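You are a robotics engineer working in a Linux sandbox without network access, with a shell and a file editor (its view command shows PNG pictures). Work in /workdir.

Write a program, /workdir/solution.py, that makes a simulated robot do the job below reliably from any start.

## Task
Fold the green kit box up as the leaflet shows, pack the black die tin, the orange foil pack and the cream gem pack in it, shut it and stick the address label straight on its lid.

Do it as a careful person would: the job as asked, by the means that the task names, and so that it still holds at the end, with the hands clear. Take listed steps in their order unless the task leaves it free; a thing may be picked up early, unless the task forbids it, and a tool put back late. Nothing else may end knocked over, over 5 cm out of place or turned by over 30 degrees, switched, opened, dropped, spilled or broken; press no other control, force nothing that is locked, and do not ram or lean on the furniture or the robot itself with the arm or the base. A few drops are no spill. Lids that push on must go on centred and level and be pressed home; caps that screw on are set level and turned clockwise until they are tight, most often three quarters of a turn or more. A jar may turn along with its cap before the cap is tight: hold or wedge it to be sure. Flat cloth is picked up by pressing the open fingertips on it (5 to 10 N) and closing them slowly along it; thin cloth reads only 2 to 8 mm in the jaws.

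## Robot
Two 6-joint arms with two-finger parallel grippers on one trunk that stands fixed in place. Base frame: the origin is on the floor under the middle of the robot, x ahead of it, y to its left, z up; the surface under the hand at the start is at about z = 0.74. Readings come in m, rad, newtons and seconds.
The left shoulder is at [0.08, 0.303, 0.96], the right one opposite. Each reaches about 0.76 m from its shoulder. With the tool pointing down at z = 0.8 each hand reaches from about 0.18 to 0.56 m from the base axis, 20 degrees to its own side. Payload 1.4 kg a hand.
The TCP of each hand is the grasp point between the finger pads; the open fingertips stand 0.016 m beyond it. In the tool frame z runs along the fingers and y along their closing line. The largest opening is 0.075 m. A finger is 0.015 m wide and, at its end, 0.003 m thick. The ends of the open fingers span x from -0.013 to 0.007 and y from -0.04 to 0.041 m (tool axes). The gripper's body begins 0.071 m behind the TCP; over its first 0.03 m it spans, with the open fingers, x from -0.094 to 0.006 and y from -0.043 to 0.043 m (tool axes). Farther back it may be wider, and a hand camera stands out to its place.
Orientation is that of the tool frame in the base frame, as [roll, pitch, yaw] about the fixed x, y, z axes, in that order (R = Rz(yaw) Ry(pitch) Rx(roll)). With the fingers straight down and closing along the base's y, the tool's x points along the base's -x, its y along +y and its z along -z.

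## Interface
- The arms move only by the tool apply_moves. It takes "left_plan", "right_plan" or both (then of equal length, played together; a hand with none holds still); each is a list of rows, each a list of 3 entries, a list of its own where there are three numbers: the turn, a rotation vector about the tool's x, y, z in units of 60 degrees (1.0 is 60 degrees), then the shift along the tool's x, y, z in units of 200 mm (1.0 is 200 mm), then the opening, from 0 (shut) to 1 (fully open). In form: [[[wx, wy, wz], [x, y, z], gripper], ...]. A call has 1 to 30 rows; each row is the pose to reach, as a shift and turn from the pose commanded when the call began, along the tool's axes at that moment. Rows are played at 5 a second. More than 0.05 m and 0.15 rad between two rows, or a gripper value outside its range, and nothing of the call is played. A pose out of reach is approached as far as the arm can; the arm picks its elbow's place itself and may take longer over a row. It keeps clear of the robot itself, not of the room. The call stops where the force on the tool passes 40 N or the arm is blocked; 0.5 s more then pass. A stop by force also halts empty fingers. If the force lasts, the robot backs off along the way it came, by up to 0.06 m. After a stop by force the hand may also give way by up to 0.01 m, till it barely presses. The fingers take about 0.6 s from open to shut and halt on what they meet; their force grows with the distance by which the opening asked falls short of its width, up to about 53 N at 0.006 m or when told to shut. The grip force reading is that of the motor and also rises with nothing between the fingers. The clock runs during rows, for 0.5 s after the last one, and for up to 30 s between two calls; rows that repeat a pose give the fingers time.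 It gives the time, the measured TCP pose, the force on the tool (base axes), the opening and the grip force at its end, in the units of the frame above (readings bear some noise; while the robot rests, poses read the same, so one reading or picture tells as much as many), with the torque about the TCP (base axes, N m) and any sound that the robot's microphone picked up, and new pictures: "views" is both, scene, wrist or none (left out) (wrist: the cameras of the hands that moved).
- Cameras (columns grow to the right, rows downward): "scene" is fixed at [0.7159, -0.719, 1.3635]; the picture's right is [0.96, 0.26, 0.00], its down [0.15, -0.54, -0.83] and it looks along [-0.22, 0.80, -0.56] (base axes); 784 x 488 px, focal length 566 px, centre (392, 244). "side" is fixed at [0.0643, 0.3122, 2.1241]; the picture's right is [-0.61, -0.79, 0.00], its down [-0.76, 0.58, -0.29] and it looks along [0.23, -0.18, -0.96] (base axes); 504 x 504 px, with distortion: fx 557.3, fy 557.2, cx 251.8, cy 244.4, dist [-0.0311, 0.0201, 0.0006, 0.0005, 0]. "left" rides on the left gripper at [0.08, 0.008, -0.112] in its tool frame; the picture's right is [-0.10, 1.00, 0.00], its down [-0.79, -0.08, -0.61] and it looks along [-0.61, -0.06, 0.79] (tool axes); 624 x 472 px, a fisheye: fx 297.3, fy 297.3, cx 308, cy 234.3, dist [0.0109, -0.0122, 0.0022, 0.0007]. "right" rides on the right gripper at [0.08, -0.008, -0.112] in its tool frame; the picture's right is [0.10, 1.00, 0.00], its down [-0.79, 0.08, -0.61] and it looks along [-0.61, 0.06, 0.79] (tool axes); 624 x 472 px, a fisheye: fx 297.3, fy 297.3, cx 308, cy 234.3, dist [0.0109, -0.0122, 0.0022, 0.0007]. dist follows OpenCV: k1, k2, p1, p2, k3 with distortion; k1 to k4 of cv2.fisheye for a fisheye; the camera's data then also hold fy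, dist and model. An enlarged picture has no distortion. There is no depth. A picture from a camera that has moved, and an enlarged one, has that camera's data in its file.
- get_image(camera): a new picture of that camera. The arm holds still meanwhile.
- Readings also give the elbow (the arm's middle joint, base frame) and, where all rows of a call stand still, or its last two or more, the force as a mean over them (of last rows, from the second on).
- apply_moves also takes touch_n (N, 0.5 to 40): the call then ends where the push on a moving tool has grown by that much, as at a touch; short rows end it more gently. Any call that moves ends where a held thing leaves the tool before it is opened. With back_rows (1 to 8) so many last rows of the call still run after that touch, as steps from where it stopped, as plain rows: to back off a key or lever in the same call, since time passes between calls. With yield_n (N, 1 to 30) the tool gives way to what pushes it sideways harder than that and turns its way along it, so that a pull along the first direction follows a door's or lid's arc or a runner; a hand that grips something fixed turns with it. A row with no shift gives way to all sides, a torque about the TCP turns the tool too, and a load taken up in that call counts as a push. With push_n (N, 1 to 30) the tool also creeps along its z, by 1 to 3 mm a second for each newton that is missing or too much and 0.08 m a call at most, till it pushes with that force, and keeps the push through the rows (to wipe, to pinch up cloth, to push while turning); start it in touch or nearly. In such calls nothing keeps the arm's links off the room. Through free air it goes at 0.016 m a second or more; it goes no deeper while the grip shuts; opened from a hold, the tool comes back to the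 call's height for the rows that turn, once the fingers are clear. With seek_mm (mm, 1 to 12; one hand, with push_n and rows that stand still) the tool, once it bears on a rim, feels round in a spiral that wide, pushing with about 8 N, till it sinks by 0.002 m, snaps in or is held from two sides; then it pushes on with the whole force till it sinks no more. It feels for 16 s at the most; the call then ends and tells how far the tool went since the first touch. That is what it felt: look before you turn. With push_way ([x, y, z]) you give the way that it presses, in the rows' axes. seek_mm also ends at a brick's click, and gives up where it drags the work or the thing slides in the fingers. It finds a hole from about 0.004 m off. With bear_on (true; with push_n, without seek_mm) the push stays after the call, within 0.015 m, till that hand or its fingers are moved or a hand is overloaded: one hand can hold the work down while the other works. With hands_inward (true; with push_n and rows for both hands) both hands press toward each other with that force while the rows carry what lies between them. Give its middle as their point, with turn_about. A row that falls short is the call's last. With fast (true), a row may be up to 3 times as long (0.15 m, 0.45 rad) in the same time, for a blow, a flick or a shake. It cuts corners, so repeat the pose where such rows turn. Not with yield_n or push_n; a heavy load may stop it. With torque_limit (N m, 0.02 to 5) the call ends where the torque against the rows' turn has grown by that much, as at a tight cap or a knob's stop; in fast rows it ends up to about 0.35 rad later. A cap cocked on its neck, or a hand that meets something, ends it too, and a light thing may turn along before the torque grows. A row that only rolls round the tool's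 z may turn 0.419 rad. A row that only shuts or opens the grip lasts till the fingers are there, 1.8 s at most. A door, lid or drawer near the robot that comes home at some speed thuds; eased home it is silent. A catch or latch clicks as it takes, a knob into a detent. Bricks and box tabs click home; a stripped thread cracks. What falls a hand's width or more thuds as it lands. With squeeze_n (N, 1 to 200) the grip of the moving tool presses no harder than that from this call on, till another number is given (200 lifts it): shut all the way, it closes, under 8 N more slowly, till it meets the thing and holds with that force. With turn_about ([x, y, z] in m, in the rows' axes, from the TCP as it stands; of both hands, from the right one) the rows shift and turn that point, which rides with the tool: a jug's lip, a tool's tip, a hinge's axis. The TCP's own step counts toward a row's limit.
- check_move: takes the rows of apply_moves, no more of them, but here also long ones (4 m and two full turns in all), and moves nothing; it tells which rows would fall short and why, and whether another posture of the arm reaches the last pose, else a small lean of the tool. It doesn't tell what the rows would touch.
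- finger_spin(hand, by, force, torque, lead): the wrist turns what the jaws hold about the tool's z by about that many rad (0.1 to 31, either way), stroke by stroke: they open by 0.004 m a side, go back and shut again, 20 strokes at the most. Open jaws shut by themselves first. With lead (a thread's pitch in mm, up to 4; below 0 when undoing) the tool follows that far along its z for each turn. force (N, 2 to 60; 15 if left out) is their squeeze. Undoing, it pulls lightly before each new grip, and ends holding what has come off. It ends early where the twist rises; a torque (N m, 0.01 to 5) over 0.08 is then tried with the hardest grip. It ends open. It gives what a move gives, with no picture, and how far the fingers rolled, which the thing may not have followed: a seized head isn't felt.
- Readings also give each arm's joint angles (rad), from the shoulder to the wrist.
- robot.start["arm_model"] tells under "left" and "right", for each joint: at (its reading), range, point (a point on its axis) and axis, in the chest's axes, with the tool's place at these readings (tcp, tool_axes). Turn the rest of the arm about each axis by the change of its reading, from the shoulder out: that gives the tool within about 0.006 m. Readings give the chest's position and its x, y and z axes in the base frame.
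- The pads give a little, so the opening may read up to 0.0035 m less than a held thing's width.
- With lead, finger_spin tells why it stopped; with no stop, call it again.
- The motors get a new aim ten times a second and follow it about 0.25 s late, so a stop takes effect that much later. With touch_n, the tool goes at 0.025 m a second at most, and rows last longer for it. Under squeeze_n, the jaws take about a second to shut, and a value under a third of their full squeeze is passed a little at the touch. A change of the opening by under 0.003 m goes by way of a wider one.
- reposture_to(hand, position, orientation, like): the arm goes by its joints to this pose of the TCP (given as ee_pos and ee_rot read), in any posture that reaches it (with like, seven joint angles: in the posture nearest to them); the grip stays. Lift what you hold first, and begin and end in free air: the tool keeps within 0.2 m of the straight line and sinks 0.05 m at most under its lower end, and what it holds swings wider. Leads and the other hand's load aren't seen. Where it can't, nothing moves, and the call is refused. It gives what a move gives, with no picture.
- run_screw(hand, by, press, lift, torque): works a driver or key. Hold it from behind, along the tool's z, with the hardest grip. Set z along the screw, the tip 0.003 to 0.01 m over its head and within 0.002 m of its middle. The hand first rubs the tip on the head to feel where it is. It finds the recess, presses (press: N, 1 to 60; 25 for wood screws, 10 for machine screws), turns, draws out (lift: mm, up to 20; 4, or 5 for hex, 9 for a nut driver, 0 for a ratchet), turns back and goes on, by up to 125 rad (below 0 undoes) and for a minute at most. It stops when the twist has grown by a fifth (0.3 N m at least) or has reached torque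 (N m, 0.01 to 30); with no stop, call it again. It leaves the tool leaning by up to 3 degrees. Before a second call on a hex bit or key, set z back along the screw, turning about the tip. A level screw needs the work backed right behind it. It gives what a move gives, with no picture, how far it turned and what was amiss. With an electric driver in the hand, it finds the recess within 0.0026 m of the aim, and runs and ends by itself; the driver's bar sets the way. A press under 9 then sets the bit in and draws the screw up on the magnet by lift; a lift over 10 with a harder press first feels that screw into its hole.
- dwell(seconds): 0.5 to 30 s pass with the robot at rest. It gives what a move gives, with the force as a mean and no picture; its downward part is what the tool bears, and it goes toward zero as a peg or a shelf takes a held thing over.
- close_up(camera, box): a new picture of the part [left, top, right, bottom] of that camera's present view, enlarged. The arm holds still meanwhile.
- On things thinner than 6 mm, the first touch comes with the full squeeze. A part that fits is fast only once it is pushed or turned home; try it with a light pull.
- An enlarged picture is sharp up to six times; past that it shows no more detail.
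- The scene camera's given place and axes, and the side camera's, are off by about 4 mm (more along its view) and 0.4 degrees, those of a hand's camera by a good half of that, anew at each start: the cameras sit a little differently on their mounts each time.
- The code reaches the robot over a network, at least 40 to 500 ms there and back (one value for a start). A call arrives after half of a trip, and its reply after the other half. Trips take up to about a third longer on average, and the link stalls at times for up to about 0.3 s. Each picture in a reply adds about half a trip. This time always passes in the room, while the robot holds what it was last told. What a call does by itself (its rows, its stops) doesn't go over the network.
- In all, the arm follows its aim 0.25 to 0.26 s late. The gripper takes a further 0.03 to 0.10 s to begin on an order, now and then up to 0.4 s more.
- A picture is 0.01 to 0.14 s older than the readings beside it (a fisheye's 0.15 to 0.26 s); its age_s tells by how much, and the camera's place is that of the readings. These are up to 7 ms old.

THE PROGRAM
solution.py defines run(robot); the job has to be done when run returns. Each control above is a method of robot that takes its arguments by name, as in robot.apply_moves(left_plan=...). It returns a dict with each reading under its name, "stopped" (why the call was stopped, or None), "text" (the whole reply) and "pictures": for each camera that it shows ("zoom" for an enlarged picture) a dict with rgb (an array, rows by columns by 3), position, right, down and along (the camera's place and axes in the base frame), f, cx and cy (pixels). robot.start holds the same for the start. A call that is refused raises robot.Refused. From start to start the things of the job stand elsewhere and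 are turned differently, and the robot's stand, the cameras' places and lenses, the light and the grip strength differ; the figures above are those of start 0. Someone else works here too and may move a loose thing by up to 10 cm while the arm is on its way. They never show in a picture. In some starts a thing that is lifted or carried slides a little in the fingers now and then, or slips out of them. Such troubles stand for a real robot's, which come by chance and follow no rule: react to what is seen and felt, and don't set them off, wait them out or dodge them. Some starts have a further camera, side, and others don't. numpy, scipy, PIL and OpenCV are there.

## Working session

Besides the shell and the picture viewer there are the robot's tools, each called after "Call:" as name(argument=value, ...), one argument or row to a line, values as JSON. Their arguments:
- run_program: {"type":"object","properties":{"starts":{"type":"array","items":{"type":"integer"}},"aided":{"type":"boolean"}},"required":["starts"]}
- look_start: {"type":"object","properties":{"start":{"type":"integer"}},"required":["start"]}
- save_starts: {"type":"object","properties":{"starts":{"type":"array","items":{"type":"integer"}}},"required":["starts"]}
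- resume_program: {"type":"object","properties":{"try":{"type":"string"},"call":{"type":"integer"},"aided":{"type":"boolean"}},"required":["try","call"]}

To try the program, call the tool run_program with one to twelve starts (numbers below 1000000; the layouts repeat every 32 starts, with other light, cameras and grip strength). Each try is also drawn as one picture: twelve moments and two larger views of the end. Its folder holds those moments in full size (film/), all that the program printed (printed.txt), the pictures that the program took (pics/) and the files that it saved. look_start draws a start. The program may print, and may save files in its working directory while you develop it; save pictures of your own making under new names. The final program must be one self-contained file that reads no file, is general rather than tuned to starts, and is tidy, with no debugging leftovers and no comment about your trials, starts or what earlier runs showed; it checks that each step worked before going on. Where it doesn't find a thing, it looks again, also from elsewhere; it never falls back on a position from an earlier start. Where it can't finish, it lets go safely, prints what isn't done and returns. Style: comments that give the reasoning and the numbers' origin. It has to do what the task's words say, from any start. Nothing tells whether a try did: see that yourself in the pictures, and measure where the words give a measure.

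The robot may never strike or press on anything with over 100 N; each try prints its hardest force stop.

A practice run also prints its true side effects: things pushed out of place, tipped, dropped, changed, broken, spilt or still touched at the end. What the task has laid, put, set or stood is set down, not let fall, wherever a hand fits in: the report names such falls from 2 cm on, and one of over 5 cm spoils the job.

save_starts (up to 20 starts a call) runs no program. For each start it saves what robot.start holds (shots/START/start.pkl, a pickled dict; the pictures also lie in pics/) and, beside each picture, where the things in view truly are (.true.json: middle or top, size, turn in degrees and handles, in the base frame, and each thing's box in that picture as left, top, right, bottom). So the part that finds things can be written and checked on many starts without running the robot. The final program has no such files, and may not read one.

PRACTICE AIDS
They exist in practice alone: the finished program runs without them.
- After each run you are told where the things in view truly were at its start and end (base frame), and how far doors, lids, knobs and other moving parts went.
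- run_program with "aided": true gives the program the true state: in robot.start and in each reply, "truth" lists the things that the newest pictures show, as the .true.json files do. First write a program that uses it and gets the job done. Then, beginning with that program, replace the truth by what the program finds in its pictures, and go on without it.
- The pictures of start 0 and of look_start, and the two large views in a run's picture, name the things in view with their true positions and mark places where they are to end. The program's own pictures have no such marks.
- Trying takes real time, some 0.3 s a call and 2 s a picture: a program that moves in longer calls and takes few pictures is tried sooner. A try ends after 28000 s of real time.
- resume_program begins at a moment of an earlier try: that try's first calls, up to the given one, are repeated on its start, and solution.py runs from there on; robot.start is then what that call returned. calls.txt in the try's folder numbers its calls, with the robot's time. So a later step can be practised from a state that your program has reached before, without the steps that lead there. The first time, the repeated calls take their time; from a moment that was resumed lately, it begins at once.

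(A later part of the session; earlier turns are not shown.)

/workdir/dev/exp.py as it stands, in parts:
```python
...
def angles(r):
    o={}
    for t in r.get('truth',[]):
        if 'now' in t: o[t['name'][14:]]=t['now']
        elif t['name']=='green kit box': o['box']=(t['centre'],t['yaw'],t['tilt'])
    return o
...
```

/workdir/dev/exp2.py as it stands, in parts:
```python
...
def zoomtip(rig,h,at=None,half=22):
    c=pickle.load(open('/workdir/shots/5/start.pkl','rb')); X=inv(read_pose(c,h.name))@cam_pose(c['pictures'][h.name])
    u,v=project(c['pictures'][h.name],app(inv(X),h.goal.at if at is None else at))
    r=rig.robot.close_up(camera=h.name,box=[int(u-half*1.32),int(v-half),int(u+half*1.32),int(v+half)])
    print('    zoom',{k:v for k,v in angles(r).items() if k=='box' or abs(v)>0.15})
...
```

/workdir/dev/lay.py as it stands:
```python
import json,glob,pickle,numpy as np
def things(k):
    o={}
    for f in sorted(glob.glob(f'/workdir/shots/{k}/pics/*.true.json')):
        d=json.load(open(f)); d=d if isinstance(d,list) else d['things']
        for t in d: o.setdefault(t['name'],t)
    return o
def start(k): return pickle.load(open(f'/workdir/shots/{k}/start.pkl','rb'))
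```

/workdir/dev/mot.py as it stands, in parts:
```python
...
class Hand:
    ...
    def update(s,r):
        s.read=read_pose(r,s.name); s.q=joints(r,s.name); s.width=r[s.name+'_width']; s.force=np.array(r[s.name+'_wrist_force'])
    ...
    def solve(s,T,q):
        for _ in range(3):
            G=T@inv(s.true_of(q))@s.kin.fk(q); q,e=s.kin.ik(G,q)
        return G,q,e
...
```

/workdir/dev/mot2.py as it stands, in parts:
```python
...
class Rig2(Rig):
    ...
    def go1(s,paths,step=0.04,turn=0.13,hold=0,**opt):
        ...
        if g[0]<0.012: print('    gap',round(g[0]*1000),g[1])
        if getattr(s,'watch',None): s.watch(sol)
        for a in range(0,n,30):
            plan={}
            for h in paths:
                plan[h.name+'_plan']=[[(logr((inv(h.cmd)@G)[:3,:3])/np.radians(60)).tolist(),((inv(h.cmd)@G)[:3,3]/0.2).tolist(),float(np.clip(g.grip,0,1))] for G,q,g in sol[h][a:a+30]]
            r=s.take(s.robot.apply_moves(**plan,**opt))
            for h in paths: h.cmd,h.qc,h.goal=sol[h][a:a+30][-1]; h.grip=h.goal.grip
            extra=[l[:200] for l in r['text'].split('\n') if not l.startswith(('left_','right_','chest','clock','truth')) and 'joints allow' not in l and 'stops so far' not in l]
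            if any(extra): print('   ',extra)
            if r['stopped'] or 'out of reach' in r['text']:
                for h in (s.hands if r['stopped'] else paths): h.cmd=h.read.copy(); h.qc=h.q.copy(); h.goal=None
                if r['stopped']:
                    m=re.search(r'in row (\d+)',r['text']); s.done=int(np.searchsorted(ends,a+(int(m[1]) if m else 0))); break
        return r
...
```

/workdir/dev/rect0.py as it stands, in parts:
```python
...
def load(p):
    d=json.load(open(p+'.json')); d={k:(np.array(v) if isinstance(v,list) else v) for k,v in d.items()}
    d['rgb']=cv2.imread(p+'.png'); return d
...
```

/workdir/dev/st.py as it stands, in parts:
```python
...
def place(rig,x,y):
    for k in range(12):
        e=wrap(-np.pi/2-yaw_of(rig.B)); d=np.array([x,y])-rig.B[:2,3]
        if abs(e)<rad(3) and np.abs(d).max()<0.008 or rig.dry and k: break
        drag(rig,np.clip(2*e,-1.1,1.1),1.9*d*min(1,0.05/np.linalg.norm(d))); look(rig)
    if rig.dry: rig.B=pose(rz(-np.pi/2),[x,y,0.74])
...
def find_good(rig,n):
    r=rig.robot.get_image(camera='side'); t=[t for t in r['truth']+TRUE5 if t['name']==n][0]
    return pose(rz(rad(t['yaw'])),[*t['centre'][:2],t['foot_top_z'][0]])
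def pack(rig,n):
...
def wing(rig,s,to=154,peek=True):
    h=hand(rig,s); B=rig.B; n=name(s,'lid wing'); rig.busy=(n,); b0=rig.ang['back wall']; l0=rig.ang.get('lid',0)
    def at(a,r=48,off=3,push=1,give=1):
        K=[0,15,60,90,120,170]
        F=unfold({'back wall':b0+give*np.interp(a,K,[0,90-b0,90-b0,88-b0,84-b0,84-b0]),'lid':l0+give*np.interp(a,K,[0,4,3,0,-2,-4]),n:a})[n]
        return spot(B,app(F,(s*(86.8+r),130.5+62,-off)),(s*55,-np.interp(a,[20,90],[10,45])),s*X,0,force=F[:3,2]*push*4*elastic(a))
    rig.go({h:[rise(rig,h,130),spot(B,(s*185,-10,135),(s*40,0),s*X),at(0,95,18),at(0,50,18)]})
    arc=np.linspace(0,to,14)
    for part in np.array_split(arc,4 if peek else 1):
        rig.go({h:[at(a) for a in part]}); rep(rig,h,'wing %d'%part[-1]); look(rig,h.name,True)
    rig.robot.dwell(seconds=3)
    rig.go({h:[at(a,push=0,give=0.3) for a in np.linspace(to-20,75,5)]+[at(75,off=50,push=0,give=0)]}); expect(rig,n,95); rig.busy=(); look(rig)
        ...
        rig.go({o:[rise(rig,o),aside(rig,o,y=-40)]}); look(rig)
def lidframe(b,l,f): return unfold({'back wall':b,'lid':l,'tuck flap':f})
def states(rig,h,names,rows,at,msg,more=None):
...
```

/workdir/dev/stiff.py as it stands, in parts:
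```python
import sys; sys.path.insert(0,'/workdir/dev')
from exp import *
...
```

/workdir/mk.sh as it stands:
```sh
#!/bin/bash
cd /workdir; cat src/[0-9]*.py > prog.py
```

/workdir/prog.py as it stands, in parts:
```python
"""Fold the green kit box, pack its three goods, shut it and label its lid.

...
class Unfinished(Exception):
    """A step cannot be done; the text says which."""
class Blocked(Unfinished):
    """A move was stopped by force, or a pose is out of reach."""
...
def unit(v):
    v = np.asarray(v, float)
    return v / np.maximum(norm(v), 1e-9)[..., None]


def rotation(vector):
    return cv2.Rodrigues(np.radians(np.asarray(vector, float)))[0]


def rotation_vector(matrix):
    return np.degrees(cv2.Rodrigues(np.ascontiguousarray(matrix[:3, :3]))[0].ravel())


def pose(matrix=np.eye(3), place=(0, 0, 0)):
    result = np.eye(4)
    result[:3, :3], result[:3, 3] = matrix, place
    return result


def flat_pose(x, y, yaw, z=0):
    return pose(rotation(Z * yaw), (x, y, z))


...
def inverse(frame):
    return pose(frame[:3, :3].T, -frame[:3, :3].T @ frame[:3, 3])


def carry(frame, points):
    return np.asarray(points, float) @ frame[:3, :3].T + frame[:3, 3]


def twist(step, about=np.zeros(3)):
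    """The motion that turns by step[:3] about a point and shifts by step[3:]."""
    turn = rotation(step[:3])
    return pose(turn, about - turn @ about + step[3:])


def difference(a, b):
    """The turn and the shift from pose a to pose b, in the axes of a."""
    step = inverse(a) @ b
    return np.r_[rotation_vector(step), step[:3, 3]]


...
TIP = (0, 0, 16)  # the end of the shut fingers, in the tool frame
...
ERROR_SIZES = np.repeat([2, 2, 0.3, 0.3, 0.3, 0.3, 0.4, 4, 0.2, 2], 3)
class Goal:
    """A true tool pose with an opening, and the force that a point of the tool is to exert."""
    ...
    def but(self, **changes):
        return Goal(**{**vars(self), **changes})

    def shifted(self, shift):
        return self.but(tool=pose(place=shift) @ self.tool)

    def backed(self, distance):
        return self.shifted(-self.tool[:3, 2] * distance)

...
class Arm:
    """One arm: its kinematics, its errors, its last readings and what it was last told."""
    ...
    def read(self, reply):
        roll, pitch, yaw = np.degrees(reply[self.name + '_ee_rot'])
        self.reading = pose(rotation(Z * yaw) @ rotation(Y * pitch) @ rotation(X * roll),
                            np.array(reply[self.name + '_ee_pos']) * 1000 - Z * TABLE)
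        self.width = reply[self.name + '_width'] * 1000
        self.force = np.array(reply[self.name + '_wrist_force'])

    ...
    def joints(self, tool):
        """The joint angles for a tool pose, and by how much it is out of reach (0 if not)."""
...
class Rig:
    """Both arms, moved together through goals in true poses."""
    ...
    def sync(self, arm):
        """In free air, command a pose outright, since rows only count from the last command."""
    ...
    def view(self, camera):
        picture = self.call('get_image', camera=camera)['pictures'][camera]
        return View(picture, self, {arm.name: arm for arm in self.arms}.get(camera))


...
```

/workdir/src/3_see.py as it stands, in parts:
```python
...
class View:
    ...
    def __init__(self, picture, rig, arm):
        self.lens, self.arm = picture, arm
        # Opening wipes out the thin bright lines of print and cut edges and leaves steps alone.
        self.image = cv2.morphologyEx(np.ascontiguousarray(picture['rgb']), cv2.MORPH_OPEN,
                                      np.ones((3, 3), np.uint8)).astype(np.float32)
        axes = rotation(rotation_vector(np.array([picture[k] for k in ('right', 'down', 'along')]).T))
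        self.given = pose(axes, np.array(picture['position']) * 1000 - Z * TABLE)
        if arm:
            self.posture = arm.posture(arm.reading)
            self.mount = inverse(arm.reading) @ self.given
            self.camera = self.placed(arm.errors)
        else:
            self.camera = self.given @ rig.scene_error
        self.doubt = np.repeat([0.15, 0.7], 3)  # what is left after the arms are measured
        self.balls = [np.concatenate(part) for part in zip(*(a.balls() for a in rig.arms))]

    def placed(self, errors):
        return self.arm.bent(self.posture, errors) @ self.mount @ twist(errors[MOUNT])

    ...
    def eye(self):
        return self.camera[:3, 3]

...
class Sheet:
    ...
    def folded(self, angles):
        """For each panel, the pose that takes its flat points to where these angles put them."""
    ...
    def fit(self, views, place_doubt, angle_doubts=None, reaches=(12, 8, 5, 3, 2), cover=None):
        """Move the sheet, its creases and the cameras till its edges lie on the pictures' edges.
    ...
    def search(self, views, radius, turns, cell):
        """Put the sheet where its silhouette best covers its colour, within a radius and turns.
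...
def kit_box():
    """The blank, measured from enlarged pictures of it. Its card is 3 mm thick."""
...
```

```bash
cd /workdir; cat > src/4_job.py <<'E'
# ---------------------------------------------------------------------------- the job

# A crease keeps about 0.6 of what it is bent beyond 10 degrees, so a panel that is to stand
# upright is folded over to 150 or so. It resists with about 1.8 N mm for each mm of its length.
CREASE = 1.8
NEAR = -Y  # toward the robot, in the box's frame
WORK = flat_pose(400, 0, -90)  # about where the box is worked
HEART = np.array([0, 60, 0])  # the middle of the smallest circle round the blank
LYING = np.array([0, 0, 1, 1, 1, 0])  # the ways in which a thing on the table can move


def aim(frame, place, lean=(0, 0), camera=NEAR, width=0, point=TIP, force=(0, 0, 0)):
    """The goal that puts a point of the tool at a place in a frame.

    The fingers point down, but the wrist leans toward the frame's x and y by the two angles
    of lean. The hand's camera is on the given side, and the jaws close across that way.
    """
    camera, lean = unit(camera), np.r_[lean, 0]
    across = np.cross(Z, camera)
    turn = (frame[:3, :3] @ rotation(-camera * (lean @ across)) @ rotation(across * (lean @ camera))
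            @ np.array([camera, -across, -Z]).T)
    return Goal(pose(turn, carry(frame, place) - turn @ point), width, frame[:3, :3] @ force, point)


def fingertip(camera, way, width, x=0):
    """The end of that finger which lies on the given side."""
    return x, -np.sign(np.cross(Z, camera) @ way) * (width / 2 + 1), TIP[2]


def resistance(angle, span, lever):
    """The force that bends a crease of this length, at a lever; it is elastic up to 10 degrees."""
    return CREASE * span / lever * min(angle / 10, 1)


class Station:
    """The arms and the box, with the moves and looks that all steps use."""

    def __init__(self, robot):
        self.rig, self.box = Rig(robot), kit_box()
        self.left, self.right = self.rig.arms
        self.angles = self.box.angles

    def go(self, paths, **options):
        self.rig.go(paths, **options)

    def arm(self, side):
        return self.right if side > 0 else self.left

    def at(self, *arguments, **named):
        return aim(self.box.place, *arguments, **named)

    def panel(self, name, angles):
        """Where a panel lies in the box's frame at the given crease angles."""
        return self.box.folded(angles)[name]

    @staticmethod
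    def over(goal, height=110):
        """The goal lifted clear of the walls and the feeder, which stand 75 mm high."""
        return goal.but(force=(0, 0, 0)).shifted(Z * max(0, height - carry(goal.tool, TIP)[2]))

    def travel(self, arm, goal, height=110):
        return [self.over(arm.goal, height), self.over(goal, height), goal]

    def aside(self, arm, x=200, y=-20, z=130):
        """Out of the other hand's way, with the box in view."""
        return self.at((arm.side * x, y, z), (arm.side * 10, 0))

    def park(self, *arms, **place):
        self.go({arm: [self.over(arm.goal), self.aside(arm, **place)] for arm in arms}, rest=2)
        for arm in arms:
            self.rig.sync(arm)

    def pinch(self, arm, goal, gap=30, height=110, back=35):
        """Slide the open jaws over a panel and shut them on it."""
        wide = goal.but(width=gap)
        self.go({arm: self.travel(arm, wide.backed(back), height) + [wide]})
        self.go({arm: [goal.but(width=0)]}, squeeze_n=200)
        if not 1 < arm.width < 5:  # 3 mm card reads a little over 2
            raise Blocked(f'the {arm.name} jaws did not shut on card')

    def release(self, arm, gap=22, back=45):
        wide = arm.goal.but(width=gap, force=(0, 0, 0))
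        self.go({arm: [wide, wide, wide.backed(back)]}, squeeze_n=200)

    def views(self):
        return [self.rig.view(camera) for camera in ('left', 'right', 'scene')]

    def look(self, expected=None):
        """Fit the box to new pictures, with the given creases taken to have moved."""
        self.track(self.views(), expected or {})

    def track(self, views, expected):
        self.angles.update(expected)
        doubts = {name: 10 if name in expected else 3 for name, angle in self.angles.items()
                  if name in expected or abs(angle) > 5}
        return self.box.fit(views, LYING * (0, 0, 3, 8, 8, 0), doubts)


class Survey(Station):
    """Measuring the arms, mapping the table and bringing the blank to where it is worked."""

    # Looks at the blank, in WORK and mirrored for the left arm: the fingertips' place, the lean
    # and the camera's side. They span the postures that the folding uses.
    LOOKS = [((200, -60, 200), (10, 0), (0, -1)), ((130, -40, 130), (25, -10), (0, -1)),
             ((150, -20, 130), (50, 0), (0, -1)), ((200, 60, 140), (35, -35), (0, -1)),
             ((120, 0, 150), (20, -25), (0, -1)), ((150, 40, 190), (25, -20), (1, -1)),
             ((130, 30, 150), (50, -25), (1, 0)), ((130, -40, 150), (35, -10), (1, 0)),
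             ((140, 0, 170), (8, 0), (1, 0)), ((180, -80, 170), (0, 10), (0, -1)),
             ((240, -20, 190), (10, -10), (-1, -2))]

    def survey(self):
        for _ in range(3):
            views, scenes = [], []
            for k, ((x, y, z), (out, away), (side, ahead)) in enumerate(self.LOOKS):
                self.go({arm: [aim(WORK, (arm.side * x, y, z), (arm.side * out, away),
                                   (arm.side * side, ahead, 0))] for arm in self.rig.arms}, rest=3)
                for arm in self.rig.arms:
                    self.rig.sync(arm)
                views += [self.rig.view(arm.name) for arm in self.rig.arms]
                if k % 5 == 0:
                    scenes.append(self.rig.view('scene'))
            if self.calibrate(views, scenes):
                self.chart(views)
                return
        raise Unfinished('the blank was not seen well enough to measure the arms')

    def calibrate(self, views, scenes):
        """Find the blank, and the arms' errors that make all pictures of it agree."""
        box = self.box
        box.place = flat_pose(420, 0, 0)
        box.search(scenes + views[:6], 240, range(0, 360, 6), 6)
        for rough in (True, False):
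            blank, sights = box.place, []
            for view in views:
                view.camera, view.doubt = view.placed(view.arm.errors), np.repeat([3, 15], 3)
                if rough:  # an unmeasured hand may be 6 degrees off, too far for a fit of edges
                    box.search([view], 72, range(-9, 10, 3), 4)
                    view.camera, box.place = blank @ inverse(box.place) @ view.camera, blank
                share, count, covariance = box.fit([view], np.zeros(6), reaches=(20, 12, 8, 5, 3, 2, 2))
                if share > 0.6 and count > 80:
                    # The joints' friction leaves about 0.1 degree and 0.4 mm unexplained.
                    spread = covariance[6:, 6:] + np.diag(np.repeat([0.1, 0.4], 3) ** 2)
                    sights.append((view, np.linalg.inv(np.linalg.cholesky(spread))))
                box.place = blank
            if any(sum(view.arm is arm for view, _ in sights) < 7 for arm in self.rig.arms):
                return False
            misfit = self.adjust(sights, blank)
        for view in views:
            view.camera = view.placed(view.arm.errors)
        for view in scenes:
            view.doubt = np.repeat([0.5, 6], 3)
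        self.rig.scene_error = max((box.fit([view], np.zeros(6))[1], k, inverse(view.given) @ view.camera)
                                   for k, view in enumerate(scenes))[2]
        for arm in self.rig.arms:
            arm.goal = Goal(arm.truth(arm.command), arm.goal.width)
        return misfit < 2.5  # more means that the blank did not lie still

    def adjust(self, sights, blank):
        """Least squares for both arms' errors and the blank's place; gives the misfit left."""
        sizes = np.r_[ERROR_SIZES, ERROR_SIZES, 10, 30, 30]

        def unpack(x):
            x = x * sizes
            errors = dict(zip(self.rig.arms, x[:-3].reshape(2, -1)))
            return errors, twist(np.r_[0, 0, x[-3:], 0], blank[:3, 3])

        def misses(x):
            errors, moved = unpack(x)
            result = []
            for view, scale in sights:
                seen, told = moved @ view.camera, view.placed(errors[view.arm])
                result.append(scale @ np.r_[rotation_vector(seen[:3, :3] @ told[:3, :3].T),
                                            seen[:3, 3] - told[:3, 3]])
            return np.array(result)

        x, weights = np.zeros(len(sizes)), np.ones(len(sights))
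        for stage in range(6):
            miss = misses(x)
            if stage < 3:
                slopes = np.stack([(misses(x + step) - miss) / 0.01 for step in np.eye(len(x)) * 0.01], -1)
            if stage > 1:
                weights = 1 / (1 + (miss ** 2).mean(1) / 4)
            weighted = slopes * weights[:, None, None]
            x -= np.linalg.solve(np.einsum('vij,vik->jk', weighted, slopes) + np.eye(len(x)),
                                 np.einsum('vij,vi->j', weighted, miss) + x)
        errors, moved = unpack(x)
        for arm in self.rig.arms:
            arm.errors = errors[arm]
        self.box.place = moved @ blank
        return np.percentile(np.sqrt((misses(x) ** 2).mean(1)), 80)

E
cat > src/9_run.py <<'E'
class Job(Survey):
    def chart(self, views): pass
E
./mk.sh; cat > dev/hook.py <<'E'
"""dev harness: logs, records views with truth, checkpoints"""
import sys,pickle,time,copy,traceback,os
sys.path[:0]=['/workdir','/workdir/dev']
import numpy as np, prog
from prog import *
np.set_printoptions(precision=1,suppress=True,linewidth=200)
class Count:
    def __init__(s,robot,n=0): s.robot=robot; s.n=n; s.start=robot.start; s.Refused=robot.Refused; s.truth={}; s.clock=0; s.pics=0
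    def __getattr__(s,k):
        if k.startswith('__'): raise AttributeError(k)
        f=getattr(s.robot,k)
        def g(**a):
            s.n+=1
            try: r=f(**a)
            except s.Refused as e: print('  REFUSED',k,str(e)[:200]); raise
            s.clock=r.get('clock',s.clock)
            if k in('get_image','close_up'):
                s.pics+=1
                for t in r.get('truth',[]): s.truth[t['name']]=dict(t,n=s.n)
            extra=[l[:170] for l in r['text'].split('\n') if l and not l.startswith(('left_','right_','chest','clock','truth')) and 'joints allow' not in l and 'stops so far' not in l]
            if extra and k!='get_image': print('  !',s.n,extra)
            return r
        return g
REC=[]
def record(job,tag,**k):
    def strip(v):
        if isinstance(v,list): return [strip(x) for x in v]
        if isinstance(v,View):
            w=copy.copy(v); w.__dict__={a:b for a,b in v.__dict__.items() if a not in('image','images','arm','lens')}; w.lens={a:b for a,b in v.lens.items() if a!='rgb'}
            w.png=cv2.imencode('.png',v.lens['rgb'])[1]; w.armname=v.arm.name if v.arm else None; return w
        return copy.deepcopy(v)
    rig=job.rig
    with open('rec.pkl','ab') as f: pickle.dump(dict(tag=tag,n=rig.robot.n,truth=copy.deepcopy(rig.robot.truth),place=job.box.place.copy(),angles=dict(job.angles),arms=copy.deepcopy(rig.arms),scene_error=rig.scene_error,**{a:strip(b) for a,b in k.items()}),f)
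def records(d):
    with open(d+'/rec.pkl','rb') as f:
        while True:
            try: r=pickle.load(f)
            except EOFError: return
            def fix(v):
                if isinstance(v,list): [fix(x) for x in v]
                if isinstance(v,View):
                    v.lens['rgb']=cv2.imdecode(v.png,1); v.arm={a.name:a for a in r['arms']}.get(v.armname); v.prepare()
            for v in r.values(): fix(v)
            yield r
def true_box(truth,fresh=0):
    A={k[14:].replace('lid wing','wing').replace('tuck flap','flap'):t['now'] for k,t in truth.items() if 'now' in t and t['n']>=fresh}
    t=truth.get('green kit box'); B=flat_pose(t['centre'][0]*1000,t['centre'][1]*1000,t['yaw']) if t and t['n']>=fresh else None
    return B,A
def true_pose(t): return flat_pose(t['centre'][0]*1000,t['centre'][1]*1000,t['yaw'],t['foot_top_z'][0]*1000-740)
def short(n): return n.replace('right ','R').replace('left ','L').replace(' wall','').replace(' ','')
def save(job,name):
    r=job.rig.robot; job.rig.robot=None
    with open(name+'.pkl','wb') as f: pickle.dump((job,r.n,r.truth),f)
    job.rig.robot=r; print('==',name,'call',r.n,'t',round(r.clock))
def drive(robot,cls,steps,ck=None):
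    sys.stdout=open('log.txt','w',buffering=1)
    if ck:
        job,n,truth=pickle.load(open(ck,'rb')); job.__class__=cls; job.rig.robot=Count(robot,n); job.rig.robot.truth=truth
    else: job=cls(Count(robot))
    try:
        for s in steps: getattr(job,s)(); save(job,s)
    except Exception as e: print('FAILED',repr(e),[f'{f.name}:{f.lineno}' for f in traceback.extract_tb(e.__traceback__)][1:]); save(job,'failed')
    return job
E
python - <<'E'
p='/workdir/src/3_see.py'; s=open(p).read()
s=s.replace("""        # Opening wipes out the thin bright lines of print and cut edges and leaves steps alone.
        self.image = cv2.morphologyEx(np.ascontiguousarray(picture['rgb']), cv2.MORPH_OPEN,
                                      np.ones((3, 3), np.uint8)).astype(np.float32)
""","""        self.prepare()
""")
s=s.replace("""    def placed(self, errors):""","""    def prepare(self):
        # Opening wipes out the thin bright lines of print and cut edges and leaves steps alone.
        self.image = cv2.morphologyEx(np.ascontiguousarray(self.lens['rgb']), cv2.MORPH_OPEN,
                                      np.ones((3, 3), np.uint8)).astype(np.float32)

    def placed(self, errors):""")
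open(p,'w').write(s)
E
./mk.sh; cat > dev/devjob.py <<'E'
from hook import *
class Dev(Job):
    def calibrate(s,views,scenes):
        record(s,'survey',views=views,scenes=scenes); t=time.time(); ok=super().calibrate(views,scenes); B,_=true_box(s.rig.robot.truth)
        print('cal',ok,round(time.time()-t,1),'s',difference(B,s.box.place)[2:5] if B is not None else ''); return ok
    def adjust(s,sights,blank):
        m=super().adjust(sights,blank); print(' adjust',len(sights),round(m,2)); return m
E
cat > solution.py <<'E'
import sys; sys.path[:0]=['/workdir','/workdir/dev']
from devjob import *
def run(robot): drive(robot,Dev,['survey'])
E
cat > /tmp/t.py <<'E'
import sys; sys.path[:0]=['/workdir','/workdir/dev']
from prog import *
import lay
a=Arm('right',lay.start(0))
for (x,y,z),(o,w),(s,h) in Survey.LOOKS: print(a.joints(aim(WORK,(x,y,z),(o,w),(s,h,0)).tool))
E
python /tmp/t.py
```

```text
(array([ 11.91124713,  12.54958098,   6.71918592, -21.35302552,
         9.78254386, -12.08963082]), np.float64(0.0))
(array([ 16.25898163,  11.89291401,  27.26037292, -56.75912502,
        20.54447707, -21.69650719]), np.float64(0.0))
(array([  1.62872855,  28.50705143,  16.50349446, -46.95058582,
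        49.97242107,  -2.53288327]), np.float64(0.0))
(array([-2.22178160e-02,  1.16134861e+01,  3.56796387e+01, -8.78078078e+01,
        2.80387556e+01, -2.18623724e+01]), np.float64(0.0))
(array([ 21.14568812,   7.2786296 ,  28.73551408, -66.72952687,
         7.85393234, -27.78310181]), np.float64(0.0))
(array([ 16.21737478,  12.76092396,  11.0301621 , -51.0455071 ,
        17.44499211,  23.51437536]), np.float64(0.0))
(array([ 10.83894038,   7.76451815,  38.18133467, -81.13980393,
        44.53089592,  76.16803178]), np.float64(0.0))
(array([ 20.62070367,   1.2071577 ,  34.35688875, -58.12367241,
        29.12608754,  66.60710027]), np.float64(0.0))
(array([ 27.65989801,  24.29460737,  -3.6738883 , -24.35353036,
         7.080759  ,  62.10907139]), np.float64(0.0))
(array([ 19.70865195,  22.38926497,   2.6211574 , -15.5853983 ,
         3.35719958, -19.43182313]), np.float64(0.0))
(array([  1.45434612,   9.7304597 ,  12.5316181 , -32.63464308,
         9.64695213, -29.42333524]), np.float64(0.0))
```

Call:
run_program(
  starts=[0,5,13,15],
  aided=true,
)

```text
start 0: the program ran to its end; ended at 4 s after 4 calls; force stops 0; side effects: none; picture: runs/056_start0/film.png
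truly, at the start (base frame, m): green kit box middle [0.503, 0.025, 0.741], turned 60.0 degrees; black die tin middle [0.539, 0.431, 0.757], turned -96.0 degrees; green kit box inside top [0.5, 0.027, 0.743], turned 60.0 degrees; orange foil pack middle [0.446, 0.447, 0.758], turned -100.0 degrees; cream gem pack middle [0.357, 0.462, 0.757], turned -103.0 degrees; address label middle [0.499, -0.299, 0.815], turned -83.0 degrees; green kit box right lid wing middle [0.393, 0.217, 0.741], turned to 0.0 degrees (shut 90.0, open 0.0); kit goods board middle [0.446, 0.447, 0.744], turned -100.0 degrees; green kit box tuck flap middle [0.259, 0.164, 0.741], turned to -0.0 degrees (shut 90.0, open 0.0); green kit box right back ear middle [0.482, 0.178, 0.741], turned to 0.0 degrees (shut 90.0, open 0.0); green kit box lid middle [0.338, 0.119, 0.741], turned to 0.0 degrees (shut 90.0, open 0.0); label feeder middle [0.537, -0.294, 0.777], turned -83.0 degrees; green kit box left inner wall middle [0.4, -0.156, 0.741], turned to 0.0 degrees (shut 90.0, open 0.0); green kit box back wall middle [0.419, 0.072, 0.741], turned to -0.0 degrees (shut 90.0, open 0.0); green kit box left wall top middle [0.418, -0.124, 0.741], turned to 0.0 degrees (shut 90.0, open 0.0); green kit box right inner wall middle [0.606, 0.205, 0.741], turned to 0.0 degrees (shut 90.0, open 0.0)
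truly, at the end (base frame, m): green kit box middle [0.503, 0.025, 0.741], turned 60.0 degrees; black die tin middle [0.539, 0.431, 0.757], turned -96.0 degrees; green kit box inside top [0.5, 0.027, 0.743], turned 60.0 degrees; orange foil pack middle [0.446, 0.447, 0.758], turned -100.0 degrees; cream gem pack middle [0.357, 0.462, 0.757], turned -103.0 degrees; address label middle [0.499, -0.299, 0.815], turned -83.0 degrees; green kit box right lid wing middle [0.393, 0.217, 0.741], turned to 0.0 degrees (shut 90.0, open 0.0); green kit box left inner wall middle [0.4, -0.156, 0.741], turned to 0.0 degrees (shut 90.0, open 0.0); green kit box lid middle [0.338, 0.119, 0.741], turned to 0.0 degrees (shut 90.0, open 0.0); green kit box tuck flap middle [0.259, 0.164, 0.741], turned to -0.0 degrees (shut 90.0, open 0.0); green kit box left wall top middle [0.418, -0.124, 0.741], turned to 0.0 degrees (shut 90.0, open 0.0); green kit box left outer wall middle [0.437, -0.091, 0.741], turned to 0.0 degrees (shut 90.0, open 0.0); green kit box right back ear middle [0.482, 0.178, 0.741], turned to 0.0 degrees (shut 90.0, open 0.0); green kit box back wall middle [0.419, 0.072, 0.741], turned to -0.0 degrees (shut 90.0, open 0.0); green kit box left back ear middle [0.36, -0.035, 0.741], turned to 0.0 degrees (shut 90.0, open 0.0); label feeder middle [0.537, -0.294, 0.777], turned -83.0 degrees
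truly, parts that move: green kit box right lid wing turns from 90 (shut) to 0 (open) degrees: 0 at the start, 0 to 0 on the way, 0 at the end; green kit box tuck flap turns from 90 (shut) to 0 (open) degrees: -0 at the start, -0 to -0 on the way, -0 at the end; green kit box right back ear turns from 90 (shut) to 0 (open) degrees: 0 at the start, 0 to 0 on the way, 0 at the end; green kit box lid turns from 90 (shut) to 0 (open) degrees: 0 at the start, 0 to 0 on the way, 0 at the end; green kit box left inner wall turns from 90 (shut) to 0 (open) degrees: 0 at the start, 0 to 0 on the way, 0 at the end; green kit box back wall turns from 90 (shut) to 0 (open) degrees: -0 at the start, -0 to -0 on the way, -0 at the end; green kit box left wall top turns from 90 (shut) to 0 (open) degrees: 0 at the start, 0 to 0 on the way, 0 at the end; green kit box right inner wall turns from 90 (shut) to 0 (open) degrees: 0 at the start, 0 to 0 on the way, 0 at the end

start 5: the program ran to its end; ended at 6 s after 4 calls; force stops 0; side effects: none; picture: runs/056_start5/film.png
truly, at the start (base frame, m): green kit box middle [0.387, 0.028, 0.741], turned -84.0 degrees; black die tin middle [0.506, 0.355, 0.757], turned -84.0 degrees; green kit box inside top [0.391, 0.028, 0.743], turned -84.0 degrees; orange foil pack middle [0.411, 0.351, 0.758], turned -87.0 degrees; cream gem pack middle [0.321, 0.347, 0.757], turned -91.0 degrees; address label middle [0.447, -0.397, 0.815], turned -86.0 degrees; label feeder middle [0.485, -0.394, 0.777], turned -86.0 degrees; green kit box left inner wall middle [0.365, 0.235, 0.741], turned to 0.0 degrees (shut 90.0, open 0.0); green kit box left wall top middle [0.369, 0.198, 0.741], turned to 0.0 degrees (shut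 90.0, open 0.0); green kit box left outer wall middle [0.373, 0.16, 0.741], turned to 0.0 degrees (shut 90.0, open 0.0); green kit box left front ear middle [0.28, 0.14, 0.741], turned to -0.0 degrees (shut 90.0, open 0.0); kit goods board middle [0.411, 0.351, 0.744], turned -87.0 degrees; green kit box left back ear middle [0.469, 0.16, 0.741], turned to 0.0 degrees (shut 90.0, open 0.0); green kit box right inner wall middle [0.409, -0.179, 0.741], turned to 0.0 degrees (shut 90.0, open 0.0); green kit box front wall middle [0.292, 0.018, 0.741], turned to 0.0 degrees (shut 90.0, open 0.0); green kit box right wall top middle [0.405, -0.142, 0.741], turned to 0.0 degrees (shut 90.0, open 0.0)
truly, at the end (base frame, m): green kit box middle [0.387, 0.028, 0.741], turned -84.0 degrees; black die tin middle [0.506, 0.355, 0.757], turned -84.0 degrees; green kit box inside top [0.391, 0.028, 0.743], turned -84.0 degrees; orange foil pack middle [0.411, 0.351, 0.758], turned -87.0 degrees; cream gem pack middle [0.321, 0.347, 0.757], turned -91.0 degrees; address label middle [0.447, -0.397, 0.815], turned -86.0 degrees; green kit box left wall top middle [0.369, 0.198, 0.741], turned to 0.0 degrees (shut 90.0, open 0.0); green kit box left inner wall middle [0.365, 0.235, 0.741], turned to 0.0 degrees (shut 90.0, open 0.0); green kit box left outer wall middle [0.373, 0.16, 0.741], turned to 0.0 degrees (shut 90.0, open 0.0); green kit box right inner wall middle [0.409, -0.179, 0.741], turned to 0.0 degrees (shut 90.0, open 0.0); green kit box left front ear middle [0.28, 0.14, 0.741], turned to -0.0 degrees (shut 90.0, open 0.0); green kit box right wall top middle [0.405, -0.142, 0.741], turned to 0.0 degrees (shut 90.0, open 0.0); green kit box right front ear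 middle [0.306, -0.104, 0.741], turned to -0.0 degrees (shut 90.0, open 0.0); green kit box right outer wall middle [0.401, -0.104, 0.741], turned to 0.0 degrees (shut 90.0, open 0.0); green kit box left back ear middle [0.469, 0.16, 0.741], turned to 0.0 degrees (shut 90.0, open 0.0); kit goods board middle [0.411, 0.351, 0.744], turned -87.0 degrees
truly, parts that move: green kit box left inner wall turns from 90 (shut) to 0 (open) degrees: 0 at the start, 0 to 0 on the way, 0 at the end; green kit box left wall top turns from 90 (shut) to 0 (open) degrees: 0 at the start, 0 to 0 on the way, 0 at the end; green kit box left outer wall turns from 90 (shut) to 0 (open) degrees: 0 at the start, 0 to 0 on the way, 0 at the end; green kit box left front ear turns from 90 (shut) to 0 (open) degrees: -0 at the start, -0 to -0 on the way, -0 at the end; green kit box left back ear turns from 90 (shut) to 0 (open) degrees: 0 at the start, 0 to 0 on the way, 0 at the end; green kit box right inner wall turns from 90 (shut) to 0 (open) degrees: 0 at the start, 0 to 0 on the way, 0 at the end; green kit box front wall turns from 90 (shut) to 0 (open) degrees: 0 at the start, 0 to 0 on the way, 0 at the end; green kit box right wall top turns from 90 (shut) to 0 (open) degrees: 0 at the start, 0 to 0 on the way, 0 at the end

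start 13: the program ran to its end; ended at 4 s after 4 calls; force stops 0; side effects: none; picture: runs/056_start13/film.png
truly, at the start (base frame, m): green kit box middle [0.301, 0.021, 0.741], turned -123.0 degrees; black die tin middle [0.251, 0.459, 0.757], turned 81.0 degrees; green kit box inside top [0.305, 0.019, 0.743], turned -123.0 degrees; orange foil pack middle [0.343, 0.438, 0.758], turned 77.0 degrees; cream gem pack middle [0.431, 0.418, 0.757], turned 74.0 degrees; address label middle [0.356, -0.331, 0.815], turned -76.0 degrees; label feeder middle [0.393, -0.322, 0.777], turned -76.0 degrees; kit goods board middle [0.343, 0.438, 0.744], turned 77.0 degrees; green kit box right lid wing middle [0.4, -0.177, 0.741], turned to 0.0 degrees (shut 90.0, open 0.0); green kit box left front ear middle [0.289, 0.176, 0.741], turned to -0.0 degrees (shut 90.0, open 0.0); green kit box right back ear middle [0.314, -0.133, 0.741], turned to 0.0 degrees (shut 90.0, open 0.0); green kit box left inner wall middle [0.415, 0.196, 0.741], turned to 0.0 degrees (shut 90.0, open 0.0); green kit box right inner wall middle [0.188, -0.153, 0.741], turned to 0.0 degrees (shut 90.0, open 0.0); green kit box left wall top middle [0.394, 0.164, 0.741], turned to 0.0 degrees (shut 90.0, open 0.0); green kit box left outer wall middle [0.374, 0.133, 0.741], turned to 0.0 degrees (shut 90.0, open 0.0); green kit box right wall top middle [0.208, -0.122, 0.741], turned to 0.0 degrees (shut 90.0, open 0.0)
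truly, at the end (base frame, m): green kit box middle [0.301, 0.021, 0.741], turned -123.0 degrees; black die tin middle [0.251, 0.459, 0.757], turned 81.0 degrees; green kit box inside top [0.305, 0.019, 0.743], turned -123.0 degrees; orange foil pack middle [0.343, 0.438, 0.758], turned 77.0 degrees; cream gem pack middle [0.431, 0.418, 0.757], turned 74.0 degrees; address label middle [0.356, -0.331, 0.815], turned -76.0 degrees; label feeder middle [0.393, -0.322, 0.777], turned -76.0 degrees; green kit box left front ear middle [0.289, 0.176, 0.741], turned to -0.0 degrees (shut 90.0, open 0.0); green kit box right lid wing middle [0.4, -0.177, 0.741], turned to 0.0 degrees (shut 90.0, open 0.0); green kit box left wall top middle [0.394, 0.164, 0.741], turned to 0.0 degrees (shut 90.0, open 0.0); green kit box right back ear middle [0.314, -0.133, 0.741], turned to 0.0 degrees (shut 90.0, open 0.0); green kit box left inner wall middle [0.415, 0.196, 0.741], turned to 0.0 degrees (shut 90.0, open 0.0); green kit box left outer wall middle [0.374, 0.133, 0.741], turned to 0.0 degrees (shut 90.0, open 0.0); green kit box right wall top middle [0.208, -0.122, 0.741], turned to 0.0 degrees (shut 90.0, open 0.0); green kit box right outer wall middle [0.229, -0.09, 0.741], turned to 0.0 degrees (shut 90.0, open 0.0); green kit box right inner wall middle [0.188, -0.153, 0.741], turned to 0.0 degrees (shut 90.0, open 0.0)
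truly, parts that move: green kit box right lid wing turns from 90 (shut) to 0 (open) degrees: 0 at the start, 0 to 0 on the way, 0 at the end; green kit box left front ear turns from 90 (shut) to 0 (open) degrees: -0 at the start, -0 to -0 on the way, -0 at the end; green kit box right back ear turns from 90 (shut) to 0 (open) degrees: 0 at the start, 0 to 0 on the way, 0 at the end; green kit box left inner wall turns from 90 (shut) to 0 (open) degrees: 0 at the start, 0 to 0 on the way, 0 at the end; green kit box right inner wall turns from 90 (shut) to 0 (open) degrees: 0 at the start, 0 to 0 on the way, 0 at the end; green kit box left wall top turns from 90 (shut) to 0 (open) degrees: 0 at the start, 0 to 0 on the way, 0 at the end; green kit box left outer wall turns from 90 (shut) to 0 (open) degrees: 0 at the start, 0 to 0 on the way, 0 at the end; green kit box right wall top turns from 90 (shut) to 0 (open) degrees: 0 at the start, 0 to 0 on the way, 0 at the end

start 15: the program ran to its end; ended at 6 s after 4 calls; force stops 0; side effects: none; picture: runs/056_start15/film.png
truly, at the start (base frame, m): green kit box middle [0.469, -0.025, 0.741], turned -128.0 degrees; black die tin middle [0.413, 0.359, 0.757], turned 106.0 degrees; green kit box inside top [0.472, -0.027, 0.743], turned -128.0 degrees; orange foil pack middle [0.505, 0.379, 0.758], turned 103.0 degrees; cream gem pack middle [0.593, 0.399, 0.757], turned 99.0 degrees; address label middle [0.494, -0.371, 0.815], turned -112.0 degrees; label feeder middle [0.529, -0.386, 0.777], turned -112.0 degrees; green kit box right inner wall middle [0.341, -0.189, 0.741], turned to 0.0 degrees (shut 90.0, open 0.0); green kit box right wall top middle [0.364, -0.16, 0.741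], turned to 0.0 degrees (shut 90.0, open 0.0); green kit box right back ear middle [0.468, -0.18, 0.741], turned to 0.0 degrees (shut 90.0, open 0.0); kit goods board middle [0.505, 0.379, 0.744], turned 103.0 degrees; green kit box right outer wall middle [0.387, -0.13, 0.741], turned to 0.0 degrees (shut 90.0, open 0.0); green kit box right lid wing middle [0.55, -0.231, 0.741], turned to 0.0 degrees (shut 90.0, open 0.0); green kit box right front ear middle [0.319, -0.064, 0.741], turned to -0.0 degrees (shut 90.0, open 0.0)
truly, at the end (base frame, m): green kit box middle [0.469, -0.025, 0.741], turned -128.0 degrees; black die tin middle [0.413, 0.359, 0.757], turned 106.0 degrees; green kit box inside top [0.472, -0.027, 0.743], turned -128.0 degrees; orange foil pack middle [0.505, 0.379, 0.758], turned 103.0 degrees; cream gem pack middle [0.593, 0.399, 0.757], turned 99.0 degrees; address label middle [0.494, -0.371, 0.815], turned -112.0 degrees; green kit box right inner wall middle [0.341, -0.189, 0.741], turned to 0.0 degrees (shut 90.0, open 0.0); green kit box right wall top middle [0.364, -0.16, 0.741], turned to 0.0 degrees (shut 90.0, open 0.0); green kit box right outer wall middle [0.387, -0.13, 0.741], turned to 0.0 degrees (shut 90.0, open 0.0); green kit box right back ear middle [0.468, -0.18, 0.741], turned to 0.0 degrees (shut 90.0, open 0.0); green kit box right front ear middle [0.319, -0.064, 0.741], turned to -0.0 degrees (shut 90.0, open 0.0); green kit box left front ear middle [0.469, 0.13, 0.741], turned to -0.0 degrees (shut 90.0, open 0.0); green kit box front wall middle [0.393, 0.034, 0.741], turned to 0.0 degrees (shut 90.0, open 0.0); green kit box right lid wing middle [0.55, -0.231, 0.741], turned to 0.0 degrees (shut 90.0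, open 0.0); kit goods board middle [0.505, 0.379, 0.744], turned 103.0 degrees; label feeder middle [0.529, -0.386, 0.777], turned -112.0 degrees
truly, parts that move: green kit box right inner wall turns from 90 (shut) to 0 (open) degrees: 0 at the start, 0 to 0 on the way, 0 at the end; green kit box right wall top turns from 90 (shut) to 0 (open) degrees: 0 at the start, 0 to 0 on the way, 0 at the end; green kit box right back ear turns from 90 (shut) to 0 (open) degrees: 0 at the start, 0 to 0 on the way, 0 at the end; green kit box right outer wall turns from 90 (shut) to 0 (open) degrees: 0 at the start, 0 to 0 on the way, 0 at the end; green kit box right lid wing turns from 90 (shut) to 0 (open) degrees: 0 at the start, 0 to 0 on the way, 0 at the end; green kit box right front ear turns from 90 (shut) to 0 (open) degrees: -0 at the start, -0 to -0 on the way, -0 at the end; green kit box left front ear turns from 90 (shut) to 0 (open) degrees: -0 at the start, -0 to -0 on the way, -0 at the end; green kit box front wall turns from 90 (shut) to 0 (open) degrees: 0 at the start, 0 to 0 on the way, 0 at the end
```

```bash
cd /workdir; for d in $(ls -d runs/*|tail -4); do echo $d; cat $d/log.txt; done
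```

```text
runs/056_start0
FAILED KeyError('left_ee_rot') ['survey:820', 'view:397', 'call:308', 'read:177']
== failed call 4 t 4
runs/056_start13
FAILED KeyError('left_ee_rot') ['survey:820', 'view:397', 'call:308', 'read:177']
== failed call 4 t 4
runs/056_start15
FAILED KeyError('left_ee_rot') ['survey:820', 'view:397', 'call:308', 'read:177']
== failed call 4 t 5
runs/056_start5
FAILED KeyError('left_ee_rot') ['survey:820', 'view:397', 'call:308', 'read:177']
== failed call 4 t 5
```

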